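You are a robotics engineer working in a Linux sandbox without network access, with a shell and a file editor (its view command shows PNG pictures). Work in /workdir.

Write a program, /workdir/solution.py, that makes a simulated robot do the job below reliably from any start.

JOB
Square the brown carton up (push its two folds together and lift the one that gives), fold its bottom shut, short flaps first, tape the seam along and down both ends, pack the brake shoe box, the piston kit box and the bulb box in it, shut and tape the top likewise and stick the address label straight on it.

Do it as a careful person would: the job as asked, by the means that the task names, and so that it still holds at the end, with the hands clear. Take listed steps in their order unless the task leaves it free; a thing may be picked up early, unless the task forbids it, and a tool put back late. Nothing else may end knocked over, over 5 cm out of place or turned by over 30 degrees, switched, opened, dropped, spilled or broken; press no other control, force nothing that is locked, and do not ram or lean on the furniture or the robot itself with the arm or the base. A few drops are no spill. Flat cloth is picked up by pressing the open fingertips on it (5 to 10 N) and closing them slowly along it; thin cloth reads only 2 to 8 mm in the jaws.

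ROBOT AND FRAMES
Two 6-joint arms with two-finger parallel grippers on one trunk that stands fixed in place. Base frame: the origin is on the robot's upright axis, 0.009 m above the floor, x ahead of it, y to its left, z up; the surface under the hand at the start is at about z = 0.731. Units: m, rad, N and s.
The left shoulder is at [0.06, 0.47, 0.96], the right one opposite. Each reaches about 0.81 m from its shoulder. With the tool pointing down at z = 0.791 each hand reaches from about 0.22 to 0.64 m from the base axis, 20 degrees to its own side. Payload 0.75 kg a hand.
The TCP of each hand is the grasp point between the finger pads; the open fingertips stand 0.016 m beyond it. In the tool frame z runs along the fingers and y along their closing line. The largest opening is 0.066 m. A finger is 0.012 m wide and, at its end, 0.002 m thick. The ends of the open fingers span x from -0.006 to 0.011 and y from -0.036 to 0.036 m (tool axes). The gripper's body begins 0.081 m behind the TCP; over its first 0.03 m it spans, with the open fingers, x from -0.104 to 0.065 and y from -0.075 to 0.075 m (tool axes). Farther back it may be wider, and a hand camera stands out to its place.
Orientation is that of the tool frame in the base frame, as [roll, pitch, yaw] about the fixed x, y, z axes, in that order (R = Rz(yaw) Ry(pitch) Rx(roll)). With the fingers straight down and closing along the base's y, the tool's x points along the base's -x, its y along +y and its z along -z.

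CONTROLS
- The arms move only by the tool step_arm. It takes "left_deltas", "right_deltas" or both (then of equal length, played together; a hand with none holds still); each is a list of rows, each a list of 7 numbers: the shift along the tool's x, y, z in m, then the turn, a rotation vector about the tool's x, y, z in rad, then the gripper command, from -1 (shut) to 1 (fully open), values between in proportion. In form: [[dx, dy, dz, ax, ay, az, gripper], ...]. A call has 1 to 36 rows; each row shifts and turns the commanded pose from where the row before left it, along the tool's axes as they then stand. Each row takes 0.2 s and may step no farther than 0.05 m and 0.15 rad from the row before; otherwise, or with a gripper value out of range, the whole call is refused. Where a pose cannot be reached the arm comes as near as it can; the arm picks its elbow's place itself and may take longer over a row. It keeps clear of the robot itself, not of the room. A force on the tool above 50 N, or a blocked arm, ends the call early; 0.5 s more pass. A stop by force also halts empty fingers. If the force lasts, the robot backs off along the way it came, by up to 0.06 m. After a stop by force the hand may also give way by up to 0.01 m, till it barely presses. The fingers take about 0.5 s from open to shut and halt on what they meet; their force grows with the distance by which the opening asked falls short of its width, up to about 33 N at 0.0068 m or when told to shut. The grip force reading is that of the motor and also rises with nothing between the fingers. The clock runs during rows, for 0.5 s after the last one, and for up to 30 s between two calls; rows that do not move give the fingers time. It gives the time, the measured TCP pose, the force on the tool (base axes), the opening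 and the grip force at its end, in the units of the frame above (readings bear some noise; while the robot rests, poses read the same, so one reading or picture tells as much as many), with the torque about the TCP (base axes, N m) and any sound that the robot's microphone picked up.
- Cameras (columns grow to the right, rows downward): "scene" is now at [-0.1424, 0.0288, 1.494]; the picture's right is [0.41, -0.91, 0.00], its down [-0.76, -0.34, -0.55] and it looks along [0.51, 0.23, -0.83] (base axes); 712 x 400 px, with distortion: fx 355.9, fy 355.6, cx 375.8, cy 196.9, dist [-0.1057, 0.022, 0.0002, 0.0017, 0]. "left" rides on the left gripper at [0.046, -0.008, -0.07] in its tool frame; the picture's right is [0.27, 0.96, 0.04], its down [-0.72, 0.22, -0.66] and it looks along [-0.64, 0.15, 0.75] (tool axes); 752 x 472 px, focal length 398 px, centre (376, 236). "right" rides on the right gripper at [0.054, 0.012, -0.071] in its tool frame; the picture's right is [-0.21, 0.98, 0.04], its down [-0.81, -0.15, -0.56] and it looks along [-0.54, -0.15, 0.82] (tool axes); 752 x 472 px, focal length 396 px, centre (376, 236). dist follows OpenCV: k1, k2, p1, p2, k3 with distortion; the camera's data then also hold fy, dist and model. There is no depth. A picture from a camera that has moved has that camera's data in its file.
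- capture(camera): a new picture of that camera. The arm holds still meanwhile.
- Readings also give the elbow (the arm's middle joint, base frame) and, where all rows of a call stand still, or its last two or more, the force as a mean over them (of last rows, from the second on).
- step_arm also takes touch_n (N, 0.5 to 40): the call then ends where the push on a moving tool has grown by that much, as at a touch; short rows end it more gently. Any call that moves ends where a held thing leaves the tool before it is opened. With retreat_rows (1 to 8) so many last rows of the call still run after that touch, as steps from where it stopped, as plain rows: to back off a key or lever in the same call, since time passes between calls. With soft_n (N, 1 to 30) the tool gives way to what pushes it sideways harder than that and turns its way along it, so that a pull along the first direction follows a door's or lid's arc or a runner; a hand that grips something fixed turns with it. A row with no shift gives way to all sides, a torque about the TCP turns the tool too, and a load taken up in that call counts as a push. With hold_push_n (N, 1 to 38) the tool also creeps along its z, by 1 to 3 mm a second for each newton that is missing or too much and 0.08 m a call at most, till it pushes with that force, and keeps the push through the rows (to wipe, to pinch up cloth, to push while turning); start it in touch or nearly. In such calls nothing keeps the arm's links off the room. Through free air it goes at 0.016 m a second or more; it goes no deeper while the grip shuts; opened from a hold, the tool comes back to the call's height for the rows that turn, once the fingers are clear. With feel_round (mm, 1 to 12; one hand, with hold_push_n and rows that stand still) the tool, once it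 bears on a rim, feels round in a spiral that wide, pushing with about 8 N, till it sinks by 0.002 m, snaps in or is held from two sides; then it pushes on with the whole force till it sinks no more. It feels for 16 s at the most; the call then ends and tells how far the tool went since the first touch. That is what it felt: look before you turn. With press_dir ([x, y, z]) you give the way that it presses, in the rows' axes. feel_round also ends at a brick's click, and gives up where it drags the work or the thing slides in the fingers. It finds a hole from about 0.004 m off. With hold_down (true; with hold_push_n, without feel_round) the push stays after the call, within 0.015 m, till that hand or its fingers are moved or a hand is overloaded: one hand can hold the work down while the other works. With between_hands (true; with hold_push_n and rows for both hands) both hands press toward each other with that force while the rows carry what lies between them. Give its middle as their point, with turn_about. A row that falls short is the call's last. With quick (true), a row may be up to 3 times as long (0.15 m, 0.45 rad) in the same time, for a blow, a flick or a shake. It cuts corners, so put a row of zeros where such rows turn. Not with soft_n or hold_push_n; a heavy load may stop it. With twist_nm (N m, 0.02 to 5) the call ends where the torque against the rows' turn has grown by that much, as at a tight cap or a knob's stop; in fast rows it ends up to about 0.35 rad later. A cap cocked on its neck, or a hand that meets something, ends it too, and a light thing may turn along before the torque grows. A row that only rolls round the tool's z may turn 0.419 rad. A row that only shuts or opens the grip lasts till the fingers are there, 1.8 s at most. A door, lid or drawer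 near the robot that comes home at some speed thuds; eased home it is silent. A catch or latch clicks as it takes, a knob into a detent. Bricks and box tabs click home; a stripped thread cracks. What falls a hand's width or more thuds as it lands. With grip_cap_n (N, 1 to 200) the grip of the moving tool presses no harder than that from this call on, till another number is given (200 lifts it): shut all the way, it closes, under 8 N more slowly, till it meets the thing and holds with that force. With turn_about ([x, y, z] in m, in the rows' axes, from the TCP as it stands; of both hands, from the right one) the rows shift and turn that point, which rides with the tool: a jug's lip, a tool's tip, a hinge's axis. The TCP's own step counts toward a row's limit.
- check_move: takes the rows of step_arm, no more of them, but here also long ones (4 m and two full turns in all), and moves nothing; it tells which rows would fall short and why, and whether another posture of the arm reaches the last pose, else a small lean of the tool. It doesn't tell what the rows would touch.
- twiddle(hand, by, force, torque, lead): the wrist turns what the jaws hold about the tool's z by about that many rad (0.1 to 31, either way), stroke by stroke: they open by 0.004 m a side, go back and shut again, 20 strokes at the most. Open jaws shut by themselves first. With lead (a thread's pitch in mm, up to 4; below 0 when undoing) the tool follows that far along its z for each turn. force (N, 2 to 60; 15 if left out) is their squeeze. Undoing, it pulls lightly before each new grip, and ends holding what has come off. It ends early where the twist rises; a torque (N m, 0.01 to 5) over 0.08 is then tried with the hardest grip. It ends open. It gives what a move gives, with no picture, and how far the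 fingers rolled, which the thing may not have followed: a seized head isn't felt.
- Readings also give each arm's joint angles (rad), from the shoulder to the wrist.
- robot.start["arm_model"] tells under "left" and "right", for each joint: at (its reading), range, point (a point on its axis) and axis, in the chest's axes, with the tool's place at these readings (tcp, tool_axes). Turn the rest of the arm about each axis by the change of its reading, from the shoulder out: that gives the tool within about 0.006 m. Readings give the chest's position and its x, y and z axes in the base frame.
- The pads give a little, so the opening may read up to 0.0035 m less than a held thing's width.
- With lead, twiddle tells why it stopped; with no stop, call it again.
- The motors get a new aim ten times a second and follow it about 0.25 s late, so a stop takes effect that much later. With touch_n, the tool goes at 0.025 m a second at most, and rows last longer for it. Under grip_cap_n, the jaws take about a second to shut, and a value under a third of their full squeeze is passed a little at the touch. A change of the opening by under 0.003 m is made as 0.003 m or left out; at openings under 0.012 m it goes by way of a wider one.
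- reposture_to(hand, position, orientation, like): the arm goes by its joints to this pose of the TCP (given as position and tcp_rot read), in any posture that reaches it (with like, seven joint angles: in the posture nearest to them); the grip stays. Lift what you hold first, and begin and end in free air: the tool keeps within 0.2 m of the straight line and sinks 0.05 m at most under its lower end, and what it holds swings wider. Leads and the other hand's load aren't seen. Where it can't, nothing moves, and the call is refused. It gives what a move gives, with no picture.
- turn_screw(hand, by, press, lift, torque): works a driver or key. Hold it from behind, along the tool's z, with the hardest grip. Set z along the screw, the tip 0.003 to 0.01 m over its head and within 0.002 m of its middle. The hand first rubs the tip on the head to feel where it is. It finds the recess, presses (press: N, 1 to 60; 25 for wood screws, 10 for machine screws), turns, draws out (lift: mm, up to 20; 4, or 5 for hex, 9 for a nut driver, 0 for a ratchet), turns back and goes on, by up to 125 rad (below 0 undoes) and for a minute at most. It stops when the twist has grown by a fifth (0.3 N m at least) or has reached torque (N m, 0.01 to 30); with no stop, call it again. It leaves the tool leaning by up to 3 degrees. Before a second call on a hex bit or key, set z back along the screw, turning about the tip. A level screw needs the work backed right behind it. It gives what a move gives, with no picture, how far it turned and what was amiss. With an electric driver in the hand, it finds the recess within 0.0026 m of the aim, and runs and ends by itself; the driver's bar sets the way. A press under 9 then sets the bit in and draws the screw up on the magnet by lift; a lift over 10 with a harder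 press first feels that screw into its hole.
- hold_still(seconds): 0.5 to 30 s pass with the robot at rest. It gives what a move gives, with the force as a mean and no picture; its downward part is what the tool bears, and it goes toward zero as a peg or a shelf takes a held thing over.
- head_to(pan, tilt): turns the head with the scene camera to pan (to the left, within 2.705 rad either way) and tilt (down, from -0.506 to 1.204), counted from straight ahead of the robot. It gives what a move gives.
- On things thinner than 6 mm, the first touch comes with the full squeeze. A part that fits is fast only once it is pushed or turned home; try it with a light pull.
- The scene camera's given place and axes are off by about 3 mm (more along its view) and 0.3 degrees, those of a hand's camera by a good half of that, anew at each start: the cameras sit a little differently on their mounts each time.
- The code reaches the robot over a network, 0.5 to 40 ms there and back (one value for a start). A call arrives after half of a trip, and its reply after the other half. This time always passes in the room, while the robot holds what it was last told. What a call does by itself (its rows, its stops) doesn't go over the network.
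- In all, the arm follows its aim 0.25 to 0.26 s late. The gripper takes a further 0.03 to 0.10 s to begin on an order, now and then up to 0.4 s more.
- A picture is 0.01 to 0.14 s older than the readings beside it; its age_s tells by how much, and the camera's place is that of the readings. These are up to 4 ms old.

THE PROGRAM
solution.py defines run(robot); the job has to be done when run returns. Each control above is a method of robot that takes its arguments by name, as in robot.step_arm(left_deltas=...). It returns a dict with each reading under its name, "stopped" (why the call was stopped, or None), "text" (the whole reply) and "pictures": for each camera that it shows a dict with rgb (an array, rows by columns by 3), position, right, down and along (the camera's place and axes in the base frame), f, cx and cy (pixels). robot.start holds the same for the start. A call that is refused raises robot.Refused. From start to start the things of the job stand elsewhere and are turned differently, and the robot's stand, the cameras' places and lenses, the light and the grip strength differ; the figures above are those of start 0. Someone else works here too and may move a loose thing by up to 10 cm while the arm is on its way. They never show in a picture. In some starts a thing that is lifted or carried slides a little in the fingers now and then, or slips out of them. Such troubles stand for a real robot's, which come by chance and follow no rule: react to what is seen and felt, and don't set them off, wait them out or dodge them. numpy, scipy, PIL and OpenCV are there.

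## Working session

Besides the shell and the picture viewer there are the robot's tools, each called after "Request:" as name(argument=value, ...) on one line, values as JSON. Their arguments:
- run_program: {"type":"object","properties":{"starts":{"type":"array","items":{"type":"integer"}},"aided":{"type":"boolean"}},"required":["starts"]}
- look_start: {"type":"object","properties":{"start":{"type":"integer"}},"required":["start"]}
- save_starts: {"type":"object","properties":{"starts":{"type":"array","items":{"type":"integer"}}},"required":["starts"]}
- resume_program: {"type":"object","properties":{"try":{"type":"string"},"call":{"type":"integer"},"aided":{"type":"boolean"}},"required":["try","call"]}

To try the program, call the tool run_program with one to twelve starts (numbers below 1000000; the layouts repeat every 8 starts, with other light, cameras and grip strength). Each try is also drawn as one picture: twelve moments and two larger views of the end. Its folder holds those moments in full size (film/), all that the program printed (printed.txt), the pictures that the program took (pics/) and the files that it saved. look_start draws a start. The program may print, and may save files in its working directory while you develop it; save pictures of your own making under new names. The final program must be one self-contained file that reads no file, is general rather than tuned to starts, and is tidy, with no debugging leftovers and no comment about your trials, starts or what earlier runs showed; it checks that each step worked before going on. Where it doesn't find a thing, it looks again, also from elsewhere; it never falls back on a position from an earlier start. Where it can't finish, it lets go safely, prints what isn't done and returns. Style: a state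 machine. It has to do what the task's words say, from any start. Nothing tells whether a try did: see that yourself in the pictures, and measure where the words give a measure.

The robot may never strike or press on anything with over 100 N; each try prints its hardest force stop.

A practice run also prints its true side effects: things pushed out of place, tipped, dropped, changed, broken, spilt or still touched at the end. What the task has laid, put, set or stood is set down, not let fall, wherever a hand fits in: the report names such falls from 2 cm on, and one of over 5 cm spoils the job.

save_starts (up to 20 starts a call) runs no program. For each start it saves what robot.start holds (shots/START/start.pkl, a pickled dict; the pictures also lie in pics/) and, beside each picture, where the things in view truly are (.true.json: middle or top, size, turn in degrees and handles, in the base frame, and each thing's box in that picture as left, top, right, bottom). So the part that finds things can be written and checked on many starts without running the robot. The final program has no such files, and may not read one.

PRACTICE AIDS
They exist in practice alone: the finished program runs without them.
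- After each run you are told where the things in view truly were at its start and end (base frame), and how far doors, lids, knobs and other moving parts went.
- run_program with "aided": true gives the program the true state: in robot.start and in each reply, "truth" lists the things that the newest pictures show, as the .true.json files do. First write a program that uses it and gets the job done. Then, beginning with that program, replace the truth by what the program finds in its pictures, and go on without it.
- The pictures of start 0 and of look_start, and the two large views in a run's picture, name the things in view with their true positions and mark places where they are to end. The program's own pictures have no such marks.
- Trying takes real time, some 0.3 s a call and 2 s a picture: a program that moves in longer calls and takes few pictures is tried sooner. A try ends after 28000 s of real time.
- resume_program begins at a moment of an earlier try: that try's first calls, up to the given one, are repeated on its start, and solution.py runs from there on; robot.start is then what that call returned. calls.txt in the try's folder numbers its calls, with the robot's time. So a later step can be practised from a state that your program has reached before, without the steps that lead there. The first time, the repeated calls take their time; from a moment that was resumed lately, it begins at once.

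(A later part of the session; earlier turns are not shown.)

```bash
cd /workdir && sed -n 1,400p p/d_job.py
```

```text
# ---------------------------------------------------------------- the job

PARK = {hand: Pose(vec(0.33, -0.35 * SIDE[hand], 1.12), axes(-Z, -X)) for hand in HANDS}
VIEWPOINTS = ((0, 55, 0, 0.36), (-35, 55, 10, 0.3), (-30, 65, 80, 0.3), (0, 75, 130, 0.3), (20, 60, 60, 0.22), (35, 55, -10, 0.3),
              (30, 65, -80, 0.3), (0, 75, -130, 0.3), (-20, 60, -60, 0.22))
STAND_PLACE = ((0.395, 0.021), (-0.115, 0.03), (rad(-59), 0.05))
FOLDING_DRIFT = vec(0.002, -0.005, 0, rad(3))
WORK_PLACE = ((0.4, 0.018), (-0.12, 0.03), (rad(-59), 0.03))
REST_PLACE = ((0.38, 0.05), (-0.08, 0.08), (rad(-75), 0.2))
PACK_PLACE = ((0.35, 0.05), (-0.04, 0.06), (rad(-90), 0.17))
FOLD_SPANS = ((0, 0.053), (0.01, 0.036), (-0.01, 0.036), (0.018, 0.02), (-0.018, 0.02))
SHIFTING = (0, 13, 13, 0.033), (0, 13, 13, 0)
GUN_ALOFT, GUN_HANGING = rad([0, 0, 70, 0, 110]), rad([4, 8, 65, 90, 12, -100])
CREASED = (48, 87, 40, 87)
SQUEEZE, CROSSING, MOST_DROOP_DEG, ROLLER_DRIFT = 13, 0.23, 50, 0.005
GUN_SPARE = 0.088  # with less reach to spare, the shoulder cannot lift the tape gun
STEPS = ('square the carton up', 'shut and tape the bottom', 'pack the boxes', 'shut and tape the top', 'stick the label on')
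SHUTTING = ('true_up', 'fold_short', 'fold_far', 'fold_near', 'hold_flaps', 'take_gun', 'right_gun', 'tape', 'check_tape')
STEP_BACK = {**dict.fromkeys(SHUTTING, 'check_place'), 'square': 'check_square', 'lift_gun': 'check_tape', 'put_gun': 'check_tape',
             'fetch_box': 'pick_box', 'place_box': 'pick_box', 'lay_label': 'find_label', 'check_label': 'rub_label'}


def clamp(middle, yaw, roll_deg, dips_deg, clearance, gap=0.043):
    """Both hands' fingertips on the end walls; they hold only while the dips stay under about 16 degrees."""
    along = level(yaw)
    up, poses = turn(along, rad(roll_deg)) @ Z, {}
    for hand, dip in zip(HANDS, rad(dips_deg)):
        inward = -SIDE[hand] * along
        spot = middle - inward * (LENGTH / 2 + CARD + clearance + 0.006 * abs(sin(dip)))
        poses[hand] = fingertips(spot, axes(inward * cos(dip) - up * sin(dip), -up), gap)
    return poses


def pinch(carton, hand, side, angle_deg, gap=None):
    """The hand at its own end of a long flap that stands at that angle."""
    flap = carton.flap(side, rad(angle_deg))
    inward = -SIDE[hand] * carton.R[:, 0]
    R = axes(inward * cos(rad(22)) - flap.R[:, 2] * sin(rad(22)), -flap.R[:, 2])
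    return fingertips(flap.at(0, 0, 0.048) - inward * (LENGTH / 2 - 0.022), R, gap)


def on_edge(flap, R):
    """The shut hand with the back of its lower finger on a flap's edge."""
    return Pose(flap.at(0, -CARD / 2, FLAP) + R @ vec(0.007, 0.0065 * np.sign(R[2, 1]), -0.003), R, 0)


def on_near_flap(carton, angle_deg, off=0.0):
    R = axes(dipped(carton.R[:, 1], 45 + angle_deg / 7), -carton.R[:, 0])
    return fingertips(carton.flap(NEAR, rad(angle_deg)).at(0.026, -CARD / 2 - off, 0.056), R, 0)


def on_far_flap(carton, angle_deg, off=0.0, gap=0.0, lean_deg=14):
    """The left hand's far finger on the far flap; as the jaws open, the other one passes over the seam."""
    u, flap = carton.R[:, 0], carton.flap(FAR, rad(angle_deg))
    return fingertips(flap.at(0.05, -CARD / 2 - off, 0.049), turn(u, rad(-lean_deg)) @ axes(dipped(u, 62), -Z), gap, x=0.009, y=gap / 2 + 0.001)


def gun_grip(gun, gap=None, hold=GUN_PICK):
    """The right hand on the handle, a little askew if the wrist could not turn far enough otherwise."""
    grip = Pose(gun.p, gun.R) @ hold
    return roomiest('right', [Pose(grip.p, turn(Z, skew) @ grip.R, gap) for skew in rad([0, 4, -4, 8, -8])], [])


def gun_raised(gun, share, hold):
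    """The way up from the table: an arc about the gun's head, which may stay down as it swivels in the jaws, then straight on."""
    angle, arm = min(1.6 * share ** 2, rad(MOST_DROOP_DEG)), GUN_ROLLER[0] - GUN_PIVOT[0]
    return gun_grip(gun, None, hold).moved(arm * (gun.R[:, 0] * (1 - cos(angle)) + Z * (sin(angle) + 1.6 * share ** 2 - angle)))


def gun_at(lid, along, height, lean_deg):
    """The gun's pose for a place of the roller, leaning the way it travels. At steep leans it also tilts, to keep the wrist off the deck."""
    lid = lid @ nudge(vec(0, 0, 0, -rad(np.interp(lean_deg, [50, 70], [0, 6])), 0, 0), -Z * 0.035)
    R = lid.R @ turn(Y, -rad(lean_deg)) @ np.column_stack([-Z, X, -Y])
    return Pose(lid.at(along, 0, height) - R @ GUN_ROLLER, R)


def gun_beside(carton, droop, off=0.0, up=0.0):
    """The right hand with the gun's side against the carton's right end, if the gun droops by that share of the most it can."""
    wall = Pose(carton.at(LENGTH / 2 + CARD + GUN_THICKNESS / 2 + off, -0.04, 0), turn(Z, rad(84)) @ carton.R)
    return gun_at(wall, 0, up, 10) @ swivel(-rad(MOST_DROOP_DEG + 15) * droop) @ GUN_GRIP


def steepest_lean(lid, height):
    """The farther the handle leans at the left end, the less the roller's push pries the jaws open."""
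    def margin(lean_deg):
        pose = gun_at(lid, -LENGTH / 2 - CARD - ROLLER_RADIUS, height, lean_deg) @ GUN_GRIP
        return min(0.005, room('right', pose, []), spare_reach('right', pose) - GUN_SPARE)
    return max(range(78, 58, -2), key=margin)


def steady(lid, up):
    """The left hand on the lid's far corner, out of the gun's way."""
    away = lid.R @ level(rad(124))
    return fingertips(lid.at(-0.085, 0.06, up), axes(dipped(-away, 55), np.cross(Z, away)), 0)


def viewing(hand, target, aside_deg, dip_deg, roll_deg, away):
    """The hand pose from which its camera sees a target above the fingers."""
    sight = dipped(level(heading(target - SHOULDER[hand]) + SIDE[hand] * rad(aside_deg)), dip_deg)
    R = turn(sight, SIDE[hand] * rad(roll_deg)) @ axes(sight, -Z) @ turn(Y, rad(28))
    return Pose(target - sight * away - R @ vec(0.05, 0, -0.07), R, WIDE)


def box_grip(box, way, lean_deg, from_end, bite, dip_deg):
    """The left hand across a box, dipped along it one way or the other and leaning toward the robot."""
    (length, width, height), along = box.size, box.R[:, 0] * way * np.sign(box.R[:, 0] @ level(rad(-80)))
    lean = rad(lean_deg) * np.sign(np.cross(Z, along) @ (box.p - SHOULDER['left']))
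    jut = (bite + width / 2 * abs(sin(lean))) * np.tan(lean)
    top = Pose(box.p + along * (length / 2 - from_end) + Z * height, turn(along, lean))
    gap = width * cos(lean) + abs(jut) + 0.016
    return top @ fingertips(-Z * bite - np.cross(Z, along) * jut / 2, axes(dipped(along, dip_deg), -along), min(gap, WIDE), x=0)


def box_slot(carton, slot, box, height):
    """The left hand with a box at a height over its place: slots 1 and -1 are at the carton's ends, 0 between them."""
    w, (from_end, bite, dip_deg) = carton.R[:, 1], box.hold
    lean, aside, across = mix((rad(12), -0.03, 0.012), (rad(18) * slot, 0.059 * slot, 0.069 - from_end), np.interp(height, [0.075, CROSSING], [1, 0]))
    spot = carton.at(aside, across, 0.009 - HEIGHT / 2 + height + box.size[2] - bite + abs(sin(lean)) * box.size[1] / 2)
    return fingertips(spot, turn(w, -lean) @ axes(dipped(w, dip_deg), -w), x=0)


class Job:
    """A state machine: each state is a method that does one step, checks it and names the next state."""

    def __init__(self, robot):
        self.arms = Arms(robot)
        self.eyes = Eyes(robot, self.arms)
        self.state = 'survey'
        self.upright = False
        self.table = self.carton = self.gun = self.label = None
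        self.boxes, self.other_stances = [], []
        self.gun_place = self.taken_at = self.set_at = None
        self.failed, self.troubles, self.steps_done = None, Counter(), 0

    def run(self):
        while self.state != 'done':
            checkpoint(self)  #D
            try:
                self.state = getattr(self, self.state)()
            except (Trouble, self.arms.robot.Refused) as trouble:
                print(f'{self.state}: {trouble}')
                note(f'TROUBLE {trouble}')  #D
                self.troubles[self.state] += 1
                self.failed = self.failed if self.state == 'recover' else self.state
                self.state = 'recover' if self.troubles['recover'] < 4 else 'give_up'
        checkpoint(self)  #D

    def recover(self):
        """Frees and parks the hands, and goes back far enough to try the failed step again."""
        arms, clear = self.arms, PARK['left'].p[2] - 0.08
        has_gun = arms.gap['right'] == 0 and arms.width('right') > 0.015
        if self.failed in ('fold_far', 'fold_near'):
            arms.jaws('left', 0.03)
        if has_gun and self.failed in ('tape', 'lift_gun') and self.held_gun().R[1, 2] < -0.95:
            self.lift_gun()
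        for hand, laden in (('right', has_gun), ('left', self.taken_at)):
            arms.withdraw(hand, 0 if laden else 0.04, clear + 0.08 * bool(laden))
            if not laden:
                arms.swing(**{hand: arms.aim[hand] * (0.3, 1, 1, 1, 1, 1)})
        if has_gun:
            self.put_gun()
        arms.swing(**PARK)
        if self.failed != 'lay_label':
            self.let_go()
        return STEP_BACK.get(self.failed, self.failed) if self.troubles[self.failed] < 5 else 'give_up'

    def let_go(self):
        """Puts what the left hand holds back where it was taken, and opens the hand."""
        arms, grip, self.taken_at = self.arms, self.taken_at, None
        if grip and arms.gap['left'] == 0 and (arms.width('left') > 0.02 or not self.boxes):
            grip = replace(grip, gap=None)
            arms.swing(left=grip.back(0.05).moved(Z * 0.06))
            arms.line(0.008, left=grip)
            arms.jaws('left', arms.width('left') + 0.014)
            arms.line(left=grip.back(0.09))
            arms.swing(left=PARK['left'])
        arms.jaws('left', WIDE)

    def give_up(self):
        with suppress(Trouble, self.arms.robot.Refused):
            self.let_go()
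        print('Not done: ' + '; '.join(STEPS[self.steps_done:]))
        return 'done'

    def look(self):
        self.carton = self.eyes.follow(self.carton, *self.other_stances)
        return self.carton

    def inspect(self, hand, thing, away=0.24):
        """Looks at a thing closely with a hand's camera."""
        poses = [viewing(hand, thing.p, 0, dip_deg, 0, away) for dip_deg in (70, 60, 50, 40, 33)]
        self.arms.swing(**{hand: roomiest(hand, poses, self.blocks() + self.carton.blocks(), 0.02)})
        return self.eyes.follow(thing, camera=hand)

    def rests_on(self, hand, pose):
        miss = self.arms.pose(hand).p - pose.p
        return abs(miss[2]) < 0.006 and norm(miss) < 0.02

    def held_gun(self):
        """The gun in the right hand, in the frame of the carton's lid."""
        return self.carton.lid().inverse() @ self.arms.pose('right') @ GUN_GRIP.inverse()

    def blocks(self, but=None):
        return [block for thing in (self.gun, self.label, *self.boxes) if thing is not but for block in thing.blocks()]

    def survey(self):
        arms, eyes = self.arms, self.eyes
        eyes.face(attempt=self.troubles['survey'])
        for hand in HANDS:
            arms.take_up(hand)
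        arms.swing(**PARK)
        views = [eyes.view()]
        carton = eyes.find_carton(views[0])
        for hand in HANDS:
            for viewpoint in VIEWPOINTS:
                pose = viewing(hand, carton.at(SIDE[hand] * 0.06, 0, 0), *viewpoint)
                if spare_reach(hand, pose) > 0.02 and joint_room(best_posture(hand, [pose])) > 0.1:
                    arms.swing(**{hand: pose})
                    views.append(eyes.view(hand))
            arms.swing(**{hand: PARK[hand]})
        views.append(eyes.view())
        self.carton, shares = eyes.calibrate(views, carton)
        log('shares', I_(np.array(shares) * 100))  #D
        require(min(shares[0], shares[-1], np.median(shares)) > 0.55, 'the pictures of the flat carton do not agree')
        eyes.face()
        self.table, self.gun, self.label, self.boxes = eyes.find_rest(self.carton)
        return 'square'

    def square(self):
        """Pushes the folds together, lifts the right one and takes it well past upright, since the card springs back."""
        arms, carton, blocks = self.arms, self.look(), self.blocks()
        u, foot = carton.R[:, 0], carton.wall(NEAR).at(0, -CARD / 2, 0)
        start = 2.7 if carton.shape[0] < rad(10) else deg(carton.shape[0])
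        sliding = max(28, start), 78

        def at_fold(hand, along, height, tilt_deg, aside, gap):
            outward = SIDE[hand] * u
            spot = foot + outward * LENGTH / 2 + u * along + np.cross(Z, u) * aside + Z * height
            return fingertips(spot, axes(dipped(-outward, 90 - tilt_deg), outward), gap, x=-0.004)

        spans = {hand: max(FOLD_SPANS, key=lambda span: min(0.003, room(hand, at_fold(hand, along, 0.008, 22, *span), blocks)))
                 for hand, along in zip(HANDS, (-0.005, WIDTH + 0.005))}

        def left(angle_deg, slide, off=0.0, up=0.0):
            along, height = np.interp(angle_deg, sliding, [-0.005, slide]), np.interp(angle_deg, [18, 28, 50, 100], [0.003, 0.01, 0.017, 0.022])
            return at_fold('left', along - off, height + up, np.interp(angle_deg, [18, 40, 65, 102], [18, 30, 37, 57]), *spans['left'])

        def right(angle_deg, slide, off=0.0, up=0.0):
            along, height = WIDTH * level(rad(angle_deg))[:2] + 0.002 * level(rad(angle_deg / 2))[:2]
            along += np.interp(angle_deg, sliding, [-0.008, slide])
            tilt_deg = np.interp(angle_deg, [60, 90, 105, 135], [25, 10, 0, -12]) - np.interp(off, [0, 0.011], [0, 5])
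            return at_fold('right', along + off, np.interp(angle_deg, [10, 40], [0, CARD]) + height + up, tilt_deg, *spans['right'])

        def margin(slide):
            return min(0.005, room('left', left(78, slide), []), room('left', left(102, slide, 0.012), blocks), room('right', right(135, slide), []))

        slide = max([*np.arange(0.06, 0.151, 0.01), 0.04, 0.02, 0], key=margin)
        log(spans, slide)  #D

        def opened(angle_deg, share=1.0, hands=HANDS, behind=0.0):
            angle = rad(angle_deg)
            push = share * np.interp(angle_deg, [12, 24, 50], [20, 10, 7])
            force = -u * (push * cos(angle) + 1.5 * sin(angle)) - Z * push * sin(angle)
            brace = -u * (force @ u) - Z * np.interp(angle_deg, [15, 26], [5 + 6 * share, 0])
            poses = {'left': (left(angle_deg, slide), brace), 'right': (right(angle_deg, slide - behind), force)}
            return {hand: arms.pressing(hand, *poses[hand]) for hand in hands}

        arms.swing(left=[left(start, 0, 0, 0.08), left(102, slide)], right=right(start, 0, 0.011, 0.07))
        self.eyes.confirm(carton)
        arms.line(0.01, left(start, 0), right(start, 0, 0.011), rest=2)
        arms.line(0.005, **opened(start, 0, ['left']))
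        self.other_stances = [carton.varied(vec(*u * slide, 0, angle - carton.shape[0], 0, 0, 0, 0, 0)) for angle in rad([25, 50, 83])]
        up = 0
        for off in (0.007, 0.003, -0.002):
            up += 0.7 * (right(start, 0).p - arms.pose('right').p)[2]
            arms.line(0.005, right=right(start, 0, off, up))
        arms.sweep(lambda s: opened(start, s), 10)
        arms.sweep(lambda s: opened(start + 12.3 * s), 7)
        note('up')  #D
        given = arms.pose('left').p - left(start + 12.3, slide).p - arms.pose('right').p + right(start + 12.3, slide).p
        log('  given', given @ u)  #D
        require(given @ u < 0.011, 'the fingers have slipped off a fold')
        arms.sweep(lambda s: opened(np.interp(s, [0, 1], [start + 12.3, 80])), 30)
        note('80')  #D
        behind = (left(80, slide).p - arms.pose('left').p) @ u
        arms.sweep(lambda s: opened(80 + 22 * s, behind=behind * s), 12)
        note('102', 'scene', behind)  #D
        arms.line(0.004, left(102, slide, 0.012))
        note('off')  #D
        arms.line(0.01, left(102, slide, 0.03, 0.06))
        arms.line(0.025, left(40, slide, 0.17, 0.2))
        note('gone')  #D
        arms.sweep(lambda s: opened(102 + 34 * s, hands=['right'], behind=behind), 16)
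        note('136')  #D
        arms.sweep(lambda s: {'right': right(136 - 30 * s, slide - behind, 0, 0.035 * s)}, 14, rest=4)
        arms.line(0.025, right=right(60, slide, 0, 0.12))
        arms.swing(**PARK)
        require(self.look().shape[0] > rad(60), 'the carton has sprung back')
        return 'check_square'

    def check_square(self):
        if self.look().shape[0] < rad(60):
            return 'square'
        self.steps_done, self.other_stances = 1, []
        return 'stand'

    def stand(self):
        self.carry(STAND_PLACE, (0, 13, 13, 0.033), (-90, -8, -13, 0.012), self.work_needs)
        return 'true_up'

    def true_up(self):
        """Squeezes the ends square, as the short flaps jam in a tube that is a few degrees out."""
        arms, carton = self.arms, self.look()

        def hands(clearance, up=0.0):
            poses = clamp(carton.at(0, 0, 0.01 + up), heading(carton.R[:, 0]), 0, (10, 10), clearance, WIDE)
            return {hand: replace(pose, R=turn(Z, rad(2)) @ pose.R) for hand, pose in poses.items()}

        arms.swing(**hands(0.04, 0.1))
        arms.line(**hands(0.015))
        arms.line(0.003, **hands(0))
        arms.line(0.003, **{hand: arms.pressing(hand, pose, -SIDE[hand] * carton.R[:, 0] * 8) for hand, pose in hands(0).items()}, rest=3)
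        note('true')  #D
        arms.line(0.003, **hands(0))
        arms.line(0.005, **hands(0.02))
        arms.line(**hands(0.04, 0.1))
        arms.swing(**PARK)
        self.carton = replace(carton, shape=vec(np.pi / 2, *carton.shape[1:]))
        return 'fold_short'

    def work_needs(self, carton):
        carton = carton if self.upright else carton.varied(FOLDING_DRIFT)
        holding = [steady(carton.lid(), 0.03), on_far_flap(carton, 90, 0, 0.052, 0)]
        turning = [] if self.upright else [clamp(carton.at(0, -0.035, 0), heading(carton.R[:, 0]), 60, (12, 12), 0.015)['left']]
        taping = gun_at(carton.lid(), -0.125, -0.025, 72).moved(Y * (GUN_SPARE - 0.015)) @ GUN_GRIP
        return [('left', pose) for pose in holding + turning] + [('right', taping), ('right', gun_beside(carton, 1, 0.055, 0.03))]

    def free_place(self, carton, place, needs):
        """The carton set down as near to a place as leaves room for it and for the hands' poses that needs() lists."""
        blocks = self.blocks()
        wish, play = np.array(place).T
        foot = np.min(carton.corners()[:, 2])
        carton = carton.varied(vec(*wish[:2] - carton.p[:2], self.table.p[2] - foot, wish[2] - heading(carton.R[:, 0])))

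        def merit(change):
            moved = carton.varied(change)
            hull, = moved.blocks()
            margins = [min(distance(hull, block), distance(block, hull)) - 0.02 * (place is PACK_PLACE) for block in blocks]
            margins.append((moved.p - self.table.p) @ self.table.R[:, 0] - 0.025)
            margins += [room(hand, pose, blocks) for hand, pose in needs(moved)]
            return -np.sum(np.exp(np.array(margins) / -0.006)) - 50 * norm(change * (1, 1, 1, 0.15)) ** 2

        steps = np.linspace(-1, 1, 7)
        return carton.varied(max((np.insert(play * (x, y, yaw), 2, 0) for x in steps for y in steps for yaw in steps[::3]), key=merit))

    def carry(self, place, first, last, needs=lambda carton: []):
        """Takes the carton between both hands and sets it down near a place, rolled as the hands roll.

        first and last hold the hands' roll, their two dips and the grip's height over the carton's middle."""
        arms, carton = self.arms, self.look()
        if self.other_stances and carton.R[2] @ self.other_stances[0].R[2] > 0.9:
            first, last = SHIFTING
        quarter = turn(carton.R[:, 0], rad(last[0] - first[0]))
        lever = Z * first[3] + quarter[2] * last[3]
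        corners = carton.corners() - carton.p - lever
        goal = self.free_place(replace(carton, R=quarter @ carton.R), place, lambda moved: [
            *needs(moved), *clamp(moved.at(*carton.R.T @ lever), heading(moved.R[:, 0]), last[0], last[1:3], 0.01).items()])

        def hands(s, clearance, lift=0.0, squeeze=0):
            middle, yaw, roll, *dips = mix(*[(end.at(*carton.R.T @ lever), heading(end.R[:, 0]), *grip[:3])
                                             for end, grip in ((carton, first), (goal, last))], s)
            middle[2] = self.table.p[2] + lift - np.min(corners @ turn(carton.R[:, 0], rad(roll - first[0]))[2])
            poses = clamp(middle, yaw, roll, np.add(dips, np.interp(lift, [0.03, 0.1], [0, 13])), clearance)
            return {hand: arms.pressing(hand, pose, squeeze * (Z / 10 - SIDE[hand] * level(yaw))) for hand, pose in poses.items()} if squeeze else poses

        arms.swing(**{hand: [hands(0, 0.04, 0.1)[hand], hands(0.5, 0)[hand], hands(1, 0)[hand]] for hand in HANDS})
        self.eyes.confirm(carton)
        self.other_stances = [goal]
        arms.line(**hands(0, 0.012))
        arms.line(0.004, **hands(0, 0))
        arms.line(0.003, **hands(0, 0, 0, SQUEEZE), rest=2)
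        note('squeezed', None)  #D
        arms.line(0.006, **hands(0, 0, 0.022, SQUEEZE))
        note('lifted')  #D
        arms.sweep(lambda s: hands(s, 0, 0.022, SQUEEZE), 24)
        note('moved')  #D
        arms.line(0.005, **hands(1, 0, 0, SQUEEZE))
        arms.line(0.004, **hands(1, 0))
        arms.line(0.005, **hands(1, 0.015, 0.002))
        arms.line(**hands(1, 0.03, 0.14))
        arms.swing(**PARK)
        require(self.look().R[2] @ goal.R[2] > 0.9, 'the carton has not turned over')
        require(self.carton.near(goal, 0.02, 7), 'the carton has not come to its place')
        self.other_stances, self.set_at = [], goal

    def fold_short(self):
        """The fingers' backs bear down on the flaps' edges, since a level push would buckle the tube; the flaps spring back by half."""
        arms, carton = self.arms, self.look()
        u, w = carton.R[:, 0], carton.R[:, 1]
```

```bash
cd /workdir && cat p/a_geom.py
```

```text
"""Erects, packs, tapes and labels a carton with two arms. Units: m, rad, N; names ending in _deg hold degrees."""
from collections import Counter
from contextlib import suppress
from dataclasses import dataclass, replace
from functools import cache

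import cv2
import numpy as np
from scipy.ndimage import gaussian_filter1d, map_coordinates, maximum_filter1d
from scipy.optimize import minimize
from scipy.spatial import ConvexHull
from scipy.spatial.transform import Rotation

# ---------------------------------------------------------------- geometry

rad, deg, sin, cos, norm = np.radians, np.degrees, np.sin, np.cos, np.linalg.norm
X, Y, Z = np.eye(3)


def vec(*values):
    return np.array(values, float)


def unit(v):
    return v / norm(v)


def turn(axis, angle):
    x, y, z = axis
    k = np.array([[0, -z, y], [z, 0, -x], [-y, x, 0]])
    return np.eye(3) + sin(angle) * k + (1 - cos(angle)) * k @ k


def from_rotvec(v):
    angle = norm(v)
    return turn(v / angle, angle) if angle > 1e-12 else np.eye(3)


def to_rotvec(R):
    return Rotation.from_matrix(R).as_rotvec()


def wrap(angle, period=2 * np.pi):
    return (angle + period / 2) % period - period / 2


def heading(v):
    return np.arctan2(v[1], v[0])


def level(angle):
    return vec(cos(angle), sin(angle), 0)


def axes(z, x):
    """Tool axes with the fingers along z and the camera on the side of x."""
    z = unit(z)
    x = unit(x - z * (x @ z))
    return np.column_stack([x, np.cross(z, x), z])


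def dipped(direction, dip_deg):
    """A level direction, tipped downward."""
    return direction * cos(rad(dip_deg)) - Z * sin(rad(dip_deg))


def mix(a, b, s):
    return [x + (y - x) * s for x, y in zip(a, b)]


@dataclass
class Pose:
    """A frame in the base frame; for a hand, gap is the opening of its jaws (None leaves them)."""
    p: np.ndarray
    R: np.ndarray
    gap: float = None

    def at(self, x, y, z):
        return self.p + self.R @ vec(x, y, z)

    def __matmul__(self, local):
        return replace(local, p=self.at(*local.p), R=self.R @ local.R)

    def inverse(self):
        return Pose(-self.R.T @ self.p, self.R.T)

    def moved(self, shift):
        return replace(self, p=self.p + shift)

    def back(self, distance):
        return self.moved(-self.R[:, 2] * distance)

    def toward(self, other, s):
        return Pose(self.p + (other.p - self.p) * s, self.R @ from_rotvec(to_rotvec(self.R.T @ other.R) * s), other.gap)


def nudge(change, pivot=np.zeros(3)):
    """A shift by change[:3] and a turn about a pivot by change[3:]."""
    R = from_rotvec(change[3:])
    return Pose(change[:3] + pivot - R @ pivot, R)


def fingertips(point, R, gap=None, x=0.004, y=0.0):
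    """The hand pose that puts the spot (x, y) of the fingers' end plane on a point."""
    return Pose(point - R @ vec(x, y, 0.016), R, gap)


class Trouble(Exception):
    """A step did not work."""


def require(condition, trouble):
    if not condition:
        raise Trouble(trouble)


# ---------------------------------------------------------------- arms

HANDS = ('left', 'right')
SIDE = {'left': -1.0, 'right': 1.0}
SHOULDER = {'left': vec(0.06, 0.47, 0.96), 'right': vec(0.06, -0.47, 0.96)}
UPPER_ARM, FOREARM, HAND, ELBOW_CRANK = 0.30586, 0.3, 0.19974, 0.196
JOINT_LOW = vec(-3.054, -1.815, 0.035, -3.054, -1.8326, -3.054)
JOINT_HIGH = vec(3.054, 1.2217, 3.1067, 3.054, 2.199, 3.054)
JOINT_FRICTION, FRICTION_PER_SAG = vec(0.0026, 0.0055, 0.0035, 0.0018, 0.0034, 0.0036), vec(0, 0.57, 0.6, 0.2, 0, 0)
JOINT_SAG, LOAD_SAG = vec(0, 0.05, 0.021, 0.11, 0.07, 0), vec(0, 0.0057, 0.0027, 0.019, 0.0095, 0.057)
JOINT_STIFFNESS = vec(160, 280, 330, 40, 160, 20)
WIDE = 0.066


def forward(hand, q):
    s = SIDE[hand]
    base = turn(Z, s * q[0])
    forearm = base @ turn(Y, q[1] + q[2])
    R = forearm @ turn(Z, s * q[3]) @ turn(Y, q[4]) @ turn(Z, s * q[5])
    upper = base @ vec(sin(q[1] + ELBOW_CRANK), 0, cos(q[1] + ELBOW_CRANK))
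    return Pose(SHOULDER[hand] + upper * UPPER_ARM + forearm[:, 2] * FOREARM + R[:, 2] * HAND, R)


def joint_torques(hand, q, lever, force):
    """The torques that exert a force at a point given in the tool's axes."""
    point = forward(hand, q).at(*lever)
    return np.array([force @ (forward(hand, q + step).at(*lever) - point) for step in np.eye(6) * 1e-5]) / 1e-5


def spare_reach(hand, pose):
    return UPPER_ARM + FOREARM - norm(pose.at(0, 0, -HAND) - SHOULDER[hand])


def postures(hand, pose):
    """The two sets of joint angles that reach a pose: wrist bent one way or the other."""
    require(spare_reach(hand, pose) > 0, f'the {hand} hand cannot reach that far')
    s, wrist = SIDE[hand], pose.at(0, 0, -HAND) - SHOULDER[hand]
    bend = np.arccos((wrist @ wrist - UPPER_ARM ** 2 - FOREARM ** 2) / (2 * UPPER_ARM * FOREARM))
    lift = np.arctan2(norm(wrist[:2]), wrist[2]) - np.arctan2(FOREARM * sin(bend), UPPER_ARM + FOREARM * cos(bend))
    M = (turn(Z, heading(wrist)) @ turn(Y, lift + bend)).T @ pose.R
    arm = [s * heading(wrist), lift - ELBOW_CRANK, bend + ELBOW_CRANK]
    a, b, c = s * heading(M[:, 2]), np.arccos(np.clip(M[2, 2], -1, 1)), s * np.arctan2(M[2, 1], -M[2, 0])
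    return vec(*arm, a, b, c), vec(*arm, wrap(a + np.pi), -b, wrap(c + np.pi))


def joint_room(q):
    return np.min(np.minimum(q - JOINT_LOW, JOINT_HIGH - q))


def joint_path(hand, q, poses):
    path = []
    for pose in poses:
        q = q + min((wrap(option - q) for option in postures(hand, pose)), key=lambda change: np.abs(change).sum())
        path.append(q)


def best_posture(hand, poses):
    """Joint angles at the first pose from which the others are followed farthest from the joints' ends."""
    poses = poses[:1] + [a.toward(b, s / 6) for a, b in zip(poses, poses[1:]) for s in range(1, 7)]

    def merit(q):
        return min(joint_room(joint_path(hand, q, poses)), 0.5) - 0.05 * abs(q[3])
    return max(postures(hand, poses[0]), key=merit)


class Arms:
    """Moves both arms, allowing for friction, sag, the offsets of the joints' readings and how each arm sits on the trunk."""

    def __init__(self, robot):
        self.robot = robot
        self.reply = robot.start
        self.offset, self.lead = ({hand: np.zeros(6) for hand in HANDS} for _ in range(2))
        self.seat = {hand: nudge(np.zeros(6)) for hand in HANDS}
        self.aim = {hand: self.joints(hand) for hand in HANDS}
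        self.sent = {hand: forward(hand, self.reading(hand)) for hand in HANDS}
        self.gap = {hand: WIDE for hand in HANDS}
        self.load = {hand: (np.zeros(3), 0) for hand in HANDS}

    def reading(self, hand):
        return np.delete(self.reply[hand + '_joint angles'], 2)

    def joints(self, hand):
        return self.reading(hand) + self.offset[hand]

    def pose(self, hand):
        return self.seat[hand] @ forward(hand, self.joints(hand))

    def goal(self, hand):
        return self.seat[hand] @ forward(hand, self.aim[hand])

    def path(self, hand, poses):
        return joint_path(hand, self.aim[hand], [self.seat[hand].inverse() @ pose for pose in poses])

    def solids(self, hand):
        return [solid(self.seat[hand], 0, 1, part) for part in arm_solids(hand, self.joints(hand), self.width(hand))]

    def lag(self, hand):
        """How far the hand stays behind its goal, as when it presses on something."""
        return self.goal(hand).p - self.pose(hand).p

    def width(self, hand):
        return self.reply[hand + '_gripper_width']

    def pressing(self, hand, pose, force, point=None):
        """The goal at which the soft arm, stopped at that pose, presses with that force at a point."""
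        q = self.path(hand, [pose])[0]
        lever = vec(0.004, 0, 0.016) if point is None else pose.R.T @ (point - pose.p)
        return replace(self.seat[hand] @ forward(hand, q + joint_torques(hand, q, lever, force) / JOINT_STIFFNESS), gap=pose.gap)

    def sag(self, hand, q):
        lever, weight = self.load[hand]
        return JOINT_SAG * joint_torques(hand, q, (0, 0, -0.14), Z) + LOAD_SAG * joint_torques(hand, q, lever, Z * weight)

    def command(self, hand):
        """The joint readings to ask for so that the arm comes to rest on its aim."""
        asked = self.aim[hand] - self.offset[hand] + self.lead[hand] + self.sag(hand, self.aim[hand])
        return np.clip(asked, JOINT_LOW + 0.02, JOINT_HIGH - 0.02)

    def reposture(self, hand, q):
        """Goes to joint angles by the robot's own planner, which also sets the commanded pose outright."""
        self.aim[hand], self.lead[hand] = q, np.zeros(6)
        asked = self.command(hand)
        pose = self.sent[hand] = forward(hand, asked)
        self.reply = self.robot.reposture_to(hand=hand, position=pose.p.tolist(), like=np.insert(asked, 2, 0).tolist(),
                                             orientation=Rotation.from_matrix(pose.R).as_euler('xyz').tolist())

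    def take_up(self, hand):
        """Takes up the command where the arm stands."""
        try:
            self.reposture(hand, self.joints(hand))
        except self.robot.Refused:
            self.sent[hand] = forward(hand, self.reading(hand))

    def follow(self, paths, gaps=None, **options):
        """Plays joint paths of equal length."""
        rows = {hand: [] for hand in paths}
        for i in range(min(map(len, paths.values()))):
            goals, pieces = {}, 1
            for hand, path in paths.items():
                friction = JOINT_FRICTION + FRICTION_PER_SAG * np.abs(self.sag(hand, path[i]))
                pull = self.lead[hand] + (path[i] - self.aim[hand]) * friction / 0.001
                self.lead[hand], self.aim[hand] = np.clip(pull, -friction, friction), path[i]
                if gaps and gaps[hand][i] is not None:
                    self.gap[hand] = gaps[hand][i]
                a, b = self.sent[hand], forward(hand, self.command(hand))
                pieces = max(pieces, 1 + int(max(norm(b.p - a.p) / 0.045, norm(to_rotvec(a.R.T @ b.R)) / 0.14)))
                goals[hand] = b
            for hand, goal in goals.items():
                for left in range(pieces, 0, -1):
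                    a, b = self.sent[hand], self.sent[hand].toward(goal, 1 / left)
                    row = [*a.R.T @ (b.p - a.p), *to_rotvec(a.R.T @ b.R), min(1, 2 * self.gap[hand] / WIDE - 1)]
                    rows[hand].append([float(value) for value in row])
                    self.sent[hand] = b
        count = min(map(len, rows.values()))
        for part in np.array_split(np.arange(count), -(-count // 36)):
            deltas = {hand + '_deltas': [rows[hand][i] for i in part] for hand in rows}
            self.reply = self.robot.step_arm(**deltas, **options)
            stopped = self.reply['stopped']
            if stopped or 'out of reach' in self.reply['text']:
                for hand in HANDS if stopped else rows:
                    self.take_up(hand)
                require(not stopped, stopped)
                return

    def swing(self, **targets):
        """Moves through free air by the joints. A target is joint angles, a pose, or a list of the poses to come."""
        ends, count = {}, 1
        for hand, target in targets.items():
            target = [target] if isinstance(target, Pose) else target
            if isinstance(target, list):
                self.gap[hand] = self.gap[hand] if target[0].gap is None else target[0].gap
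                target = best_posture(hand, [self.seat[hand].inverse() @ pose for pose in target])
            start = self.aim[hand]
            if start[4] * target[4] < 0:
                straight, bend = start + (target - start) * start[4] / (start[4] - target[4]), np.eye(6)[4] * np.sign(start[4]) * 0.2
                self.swing(**{hand: straight + bend})
                self.reposture(hand, straight - bend)
            change = np.abs(target - self.aim[hand]) / vec(0.07, 0.08, 0.1, 0.13, 0.13, 0.13)
            ends[hand], count = target, max(count, 1 + int(change.max()))
        shares = [*np.arange(1, count + 1) / (count + 0.3), 1, 1]
        self.follow({hand: [self.aim[hand] + (end - self.aim[hand]) * s for s in shares] for hand, end in ends.items()})

    def sweep(self, poses_at, count, rest=1, **options):
        """Follows poses_at(s), a pose for each moving hand, as s goes from 0 to 1."""
        steps = [poses_at(min(1, i / count)) for i in range(1, count + rest + 1)]
        poses = {hand: [step[hand] for step in steps] for hand in steps[0]}
        self.follow({hand: self.path(hand, poses[hand]) for hand in poses},
                    {hand: [pose.gap for pose in poses[hand]] for hand in poses}, **options)

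    def line(self, step=0.02, left=None, right=None, **options):
        ends = {hand: (self.goal(hand), pose) for hand, pose in zip(HANDS, (left, right)) if pose}
        count = 1 + int(max(max(norm(b.p - a.p) / step, norm(to_rotvec(a.R.T @ b.R)) / 0.08) for a, b in ends.values()))
        self.sweep(lambda s: {hand: a.toward(b, s) for hand, (a, b) in ends.items()}, count, **options)

    def jaws(self, hand, gap, force=200):
        self.load[hand] = (np.zeros(3), 0)
        self.follow({hand: [self.aim[hand]] * 4}, {hand: [gap] * 4}, grip_cap_n=force)
        return self.width(hand)

    def withdraw(self, hand, back, clear):
        """Draws a hand back along its fingers and up to a clear height, nearer to its shoulder if it must."""
        start = self.pose(hand).back(back)
        for share in (0, 0.25, 0.5, 1):
            pose = start.moved(Z * share * max(0, clear - start.p[2]))
            inward = unit(SHOULDER[hand] - pose.at(0, 0, -HAND))
            pose = pose.moved(inward * max(0, 0.025 - spare_reach(hand, pose)))
            if joint_room(self.path(hand, [pose])) > 0:
                self.line(0.012, **{hand: pose})
        while self.goal(hand).p[2] < clear - 0.03 and self.aim[hand][1] > -0.5:
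            self.swing(**{hand: self.aim[hand] - vec(0, 0.15, 0, 0, 0, 0)})
```

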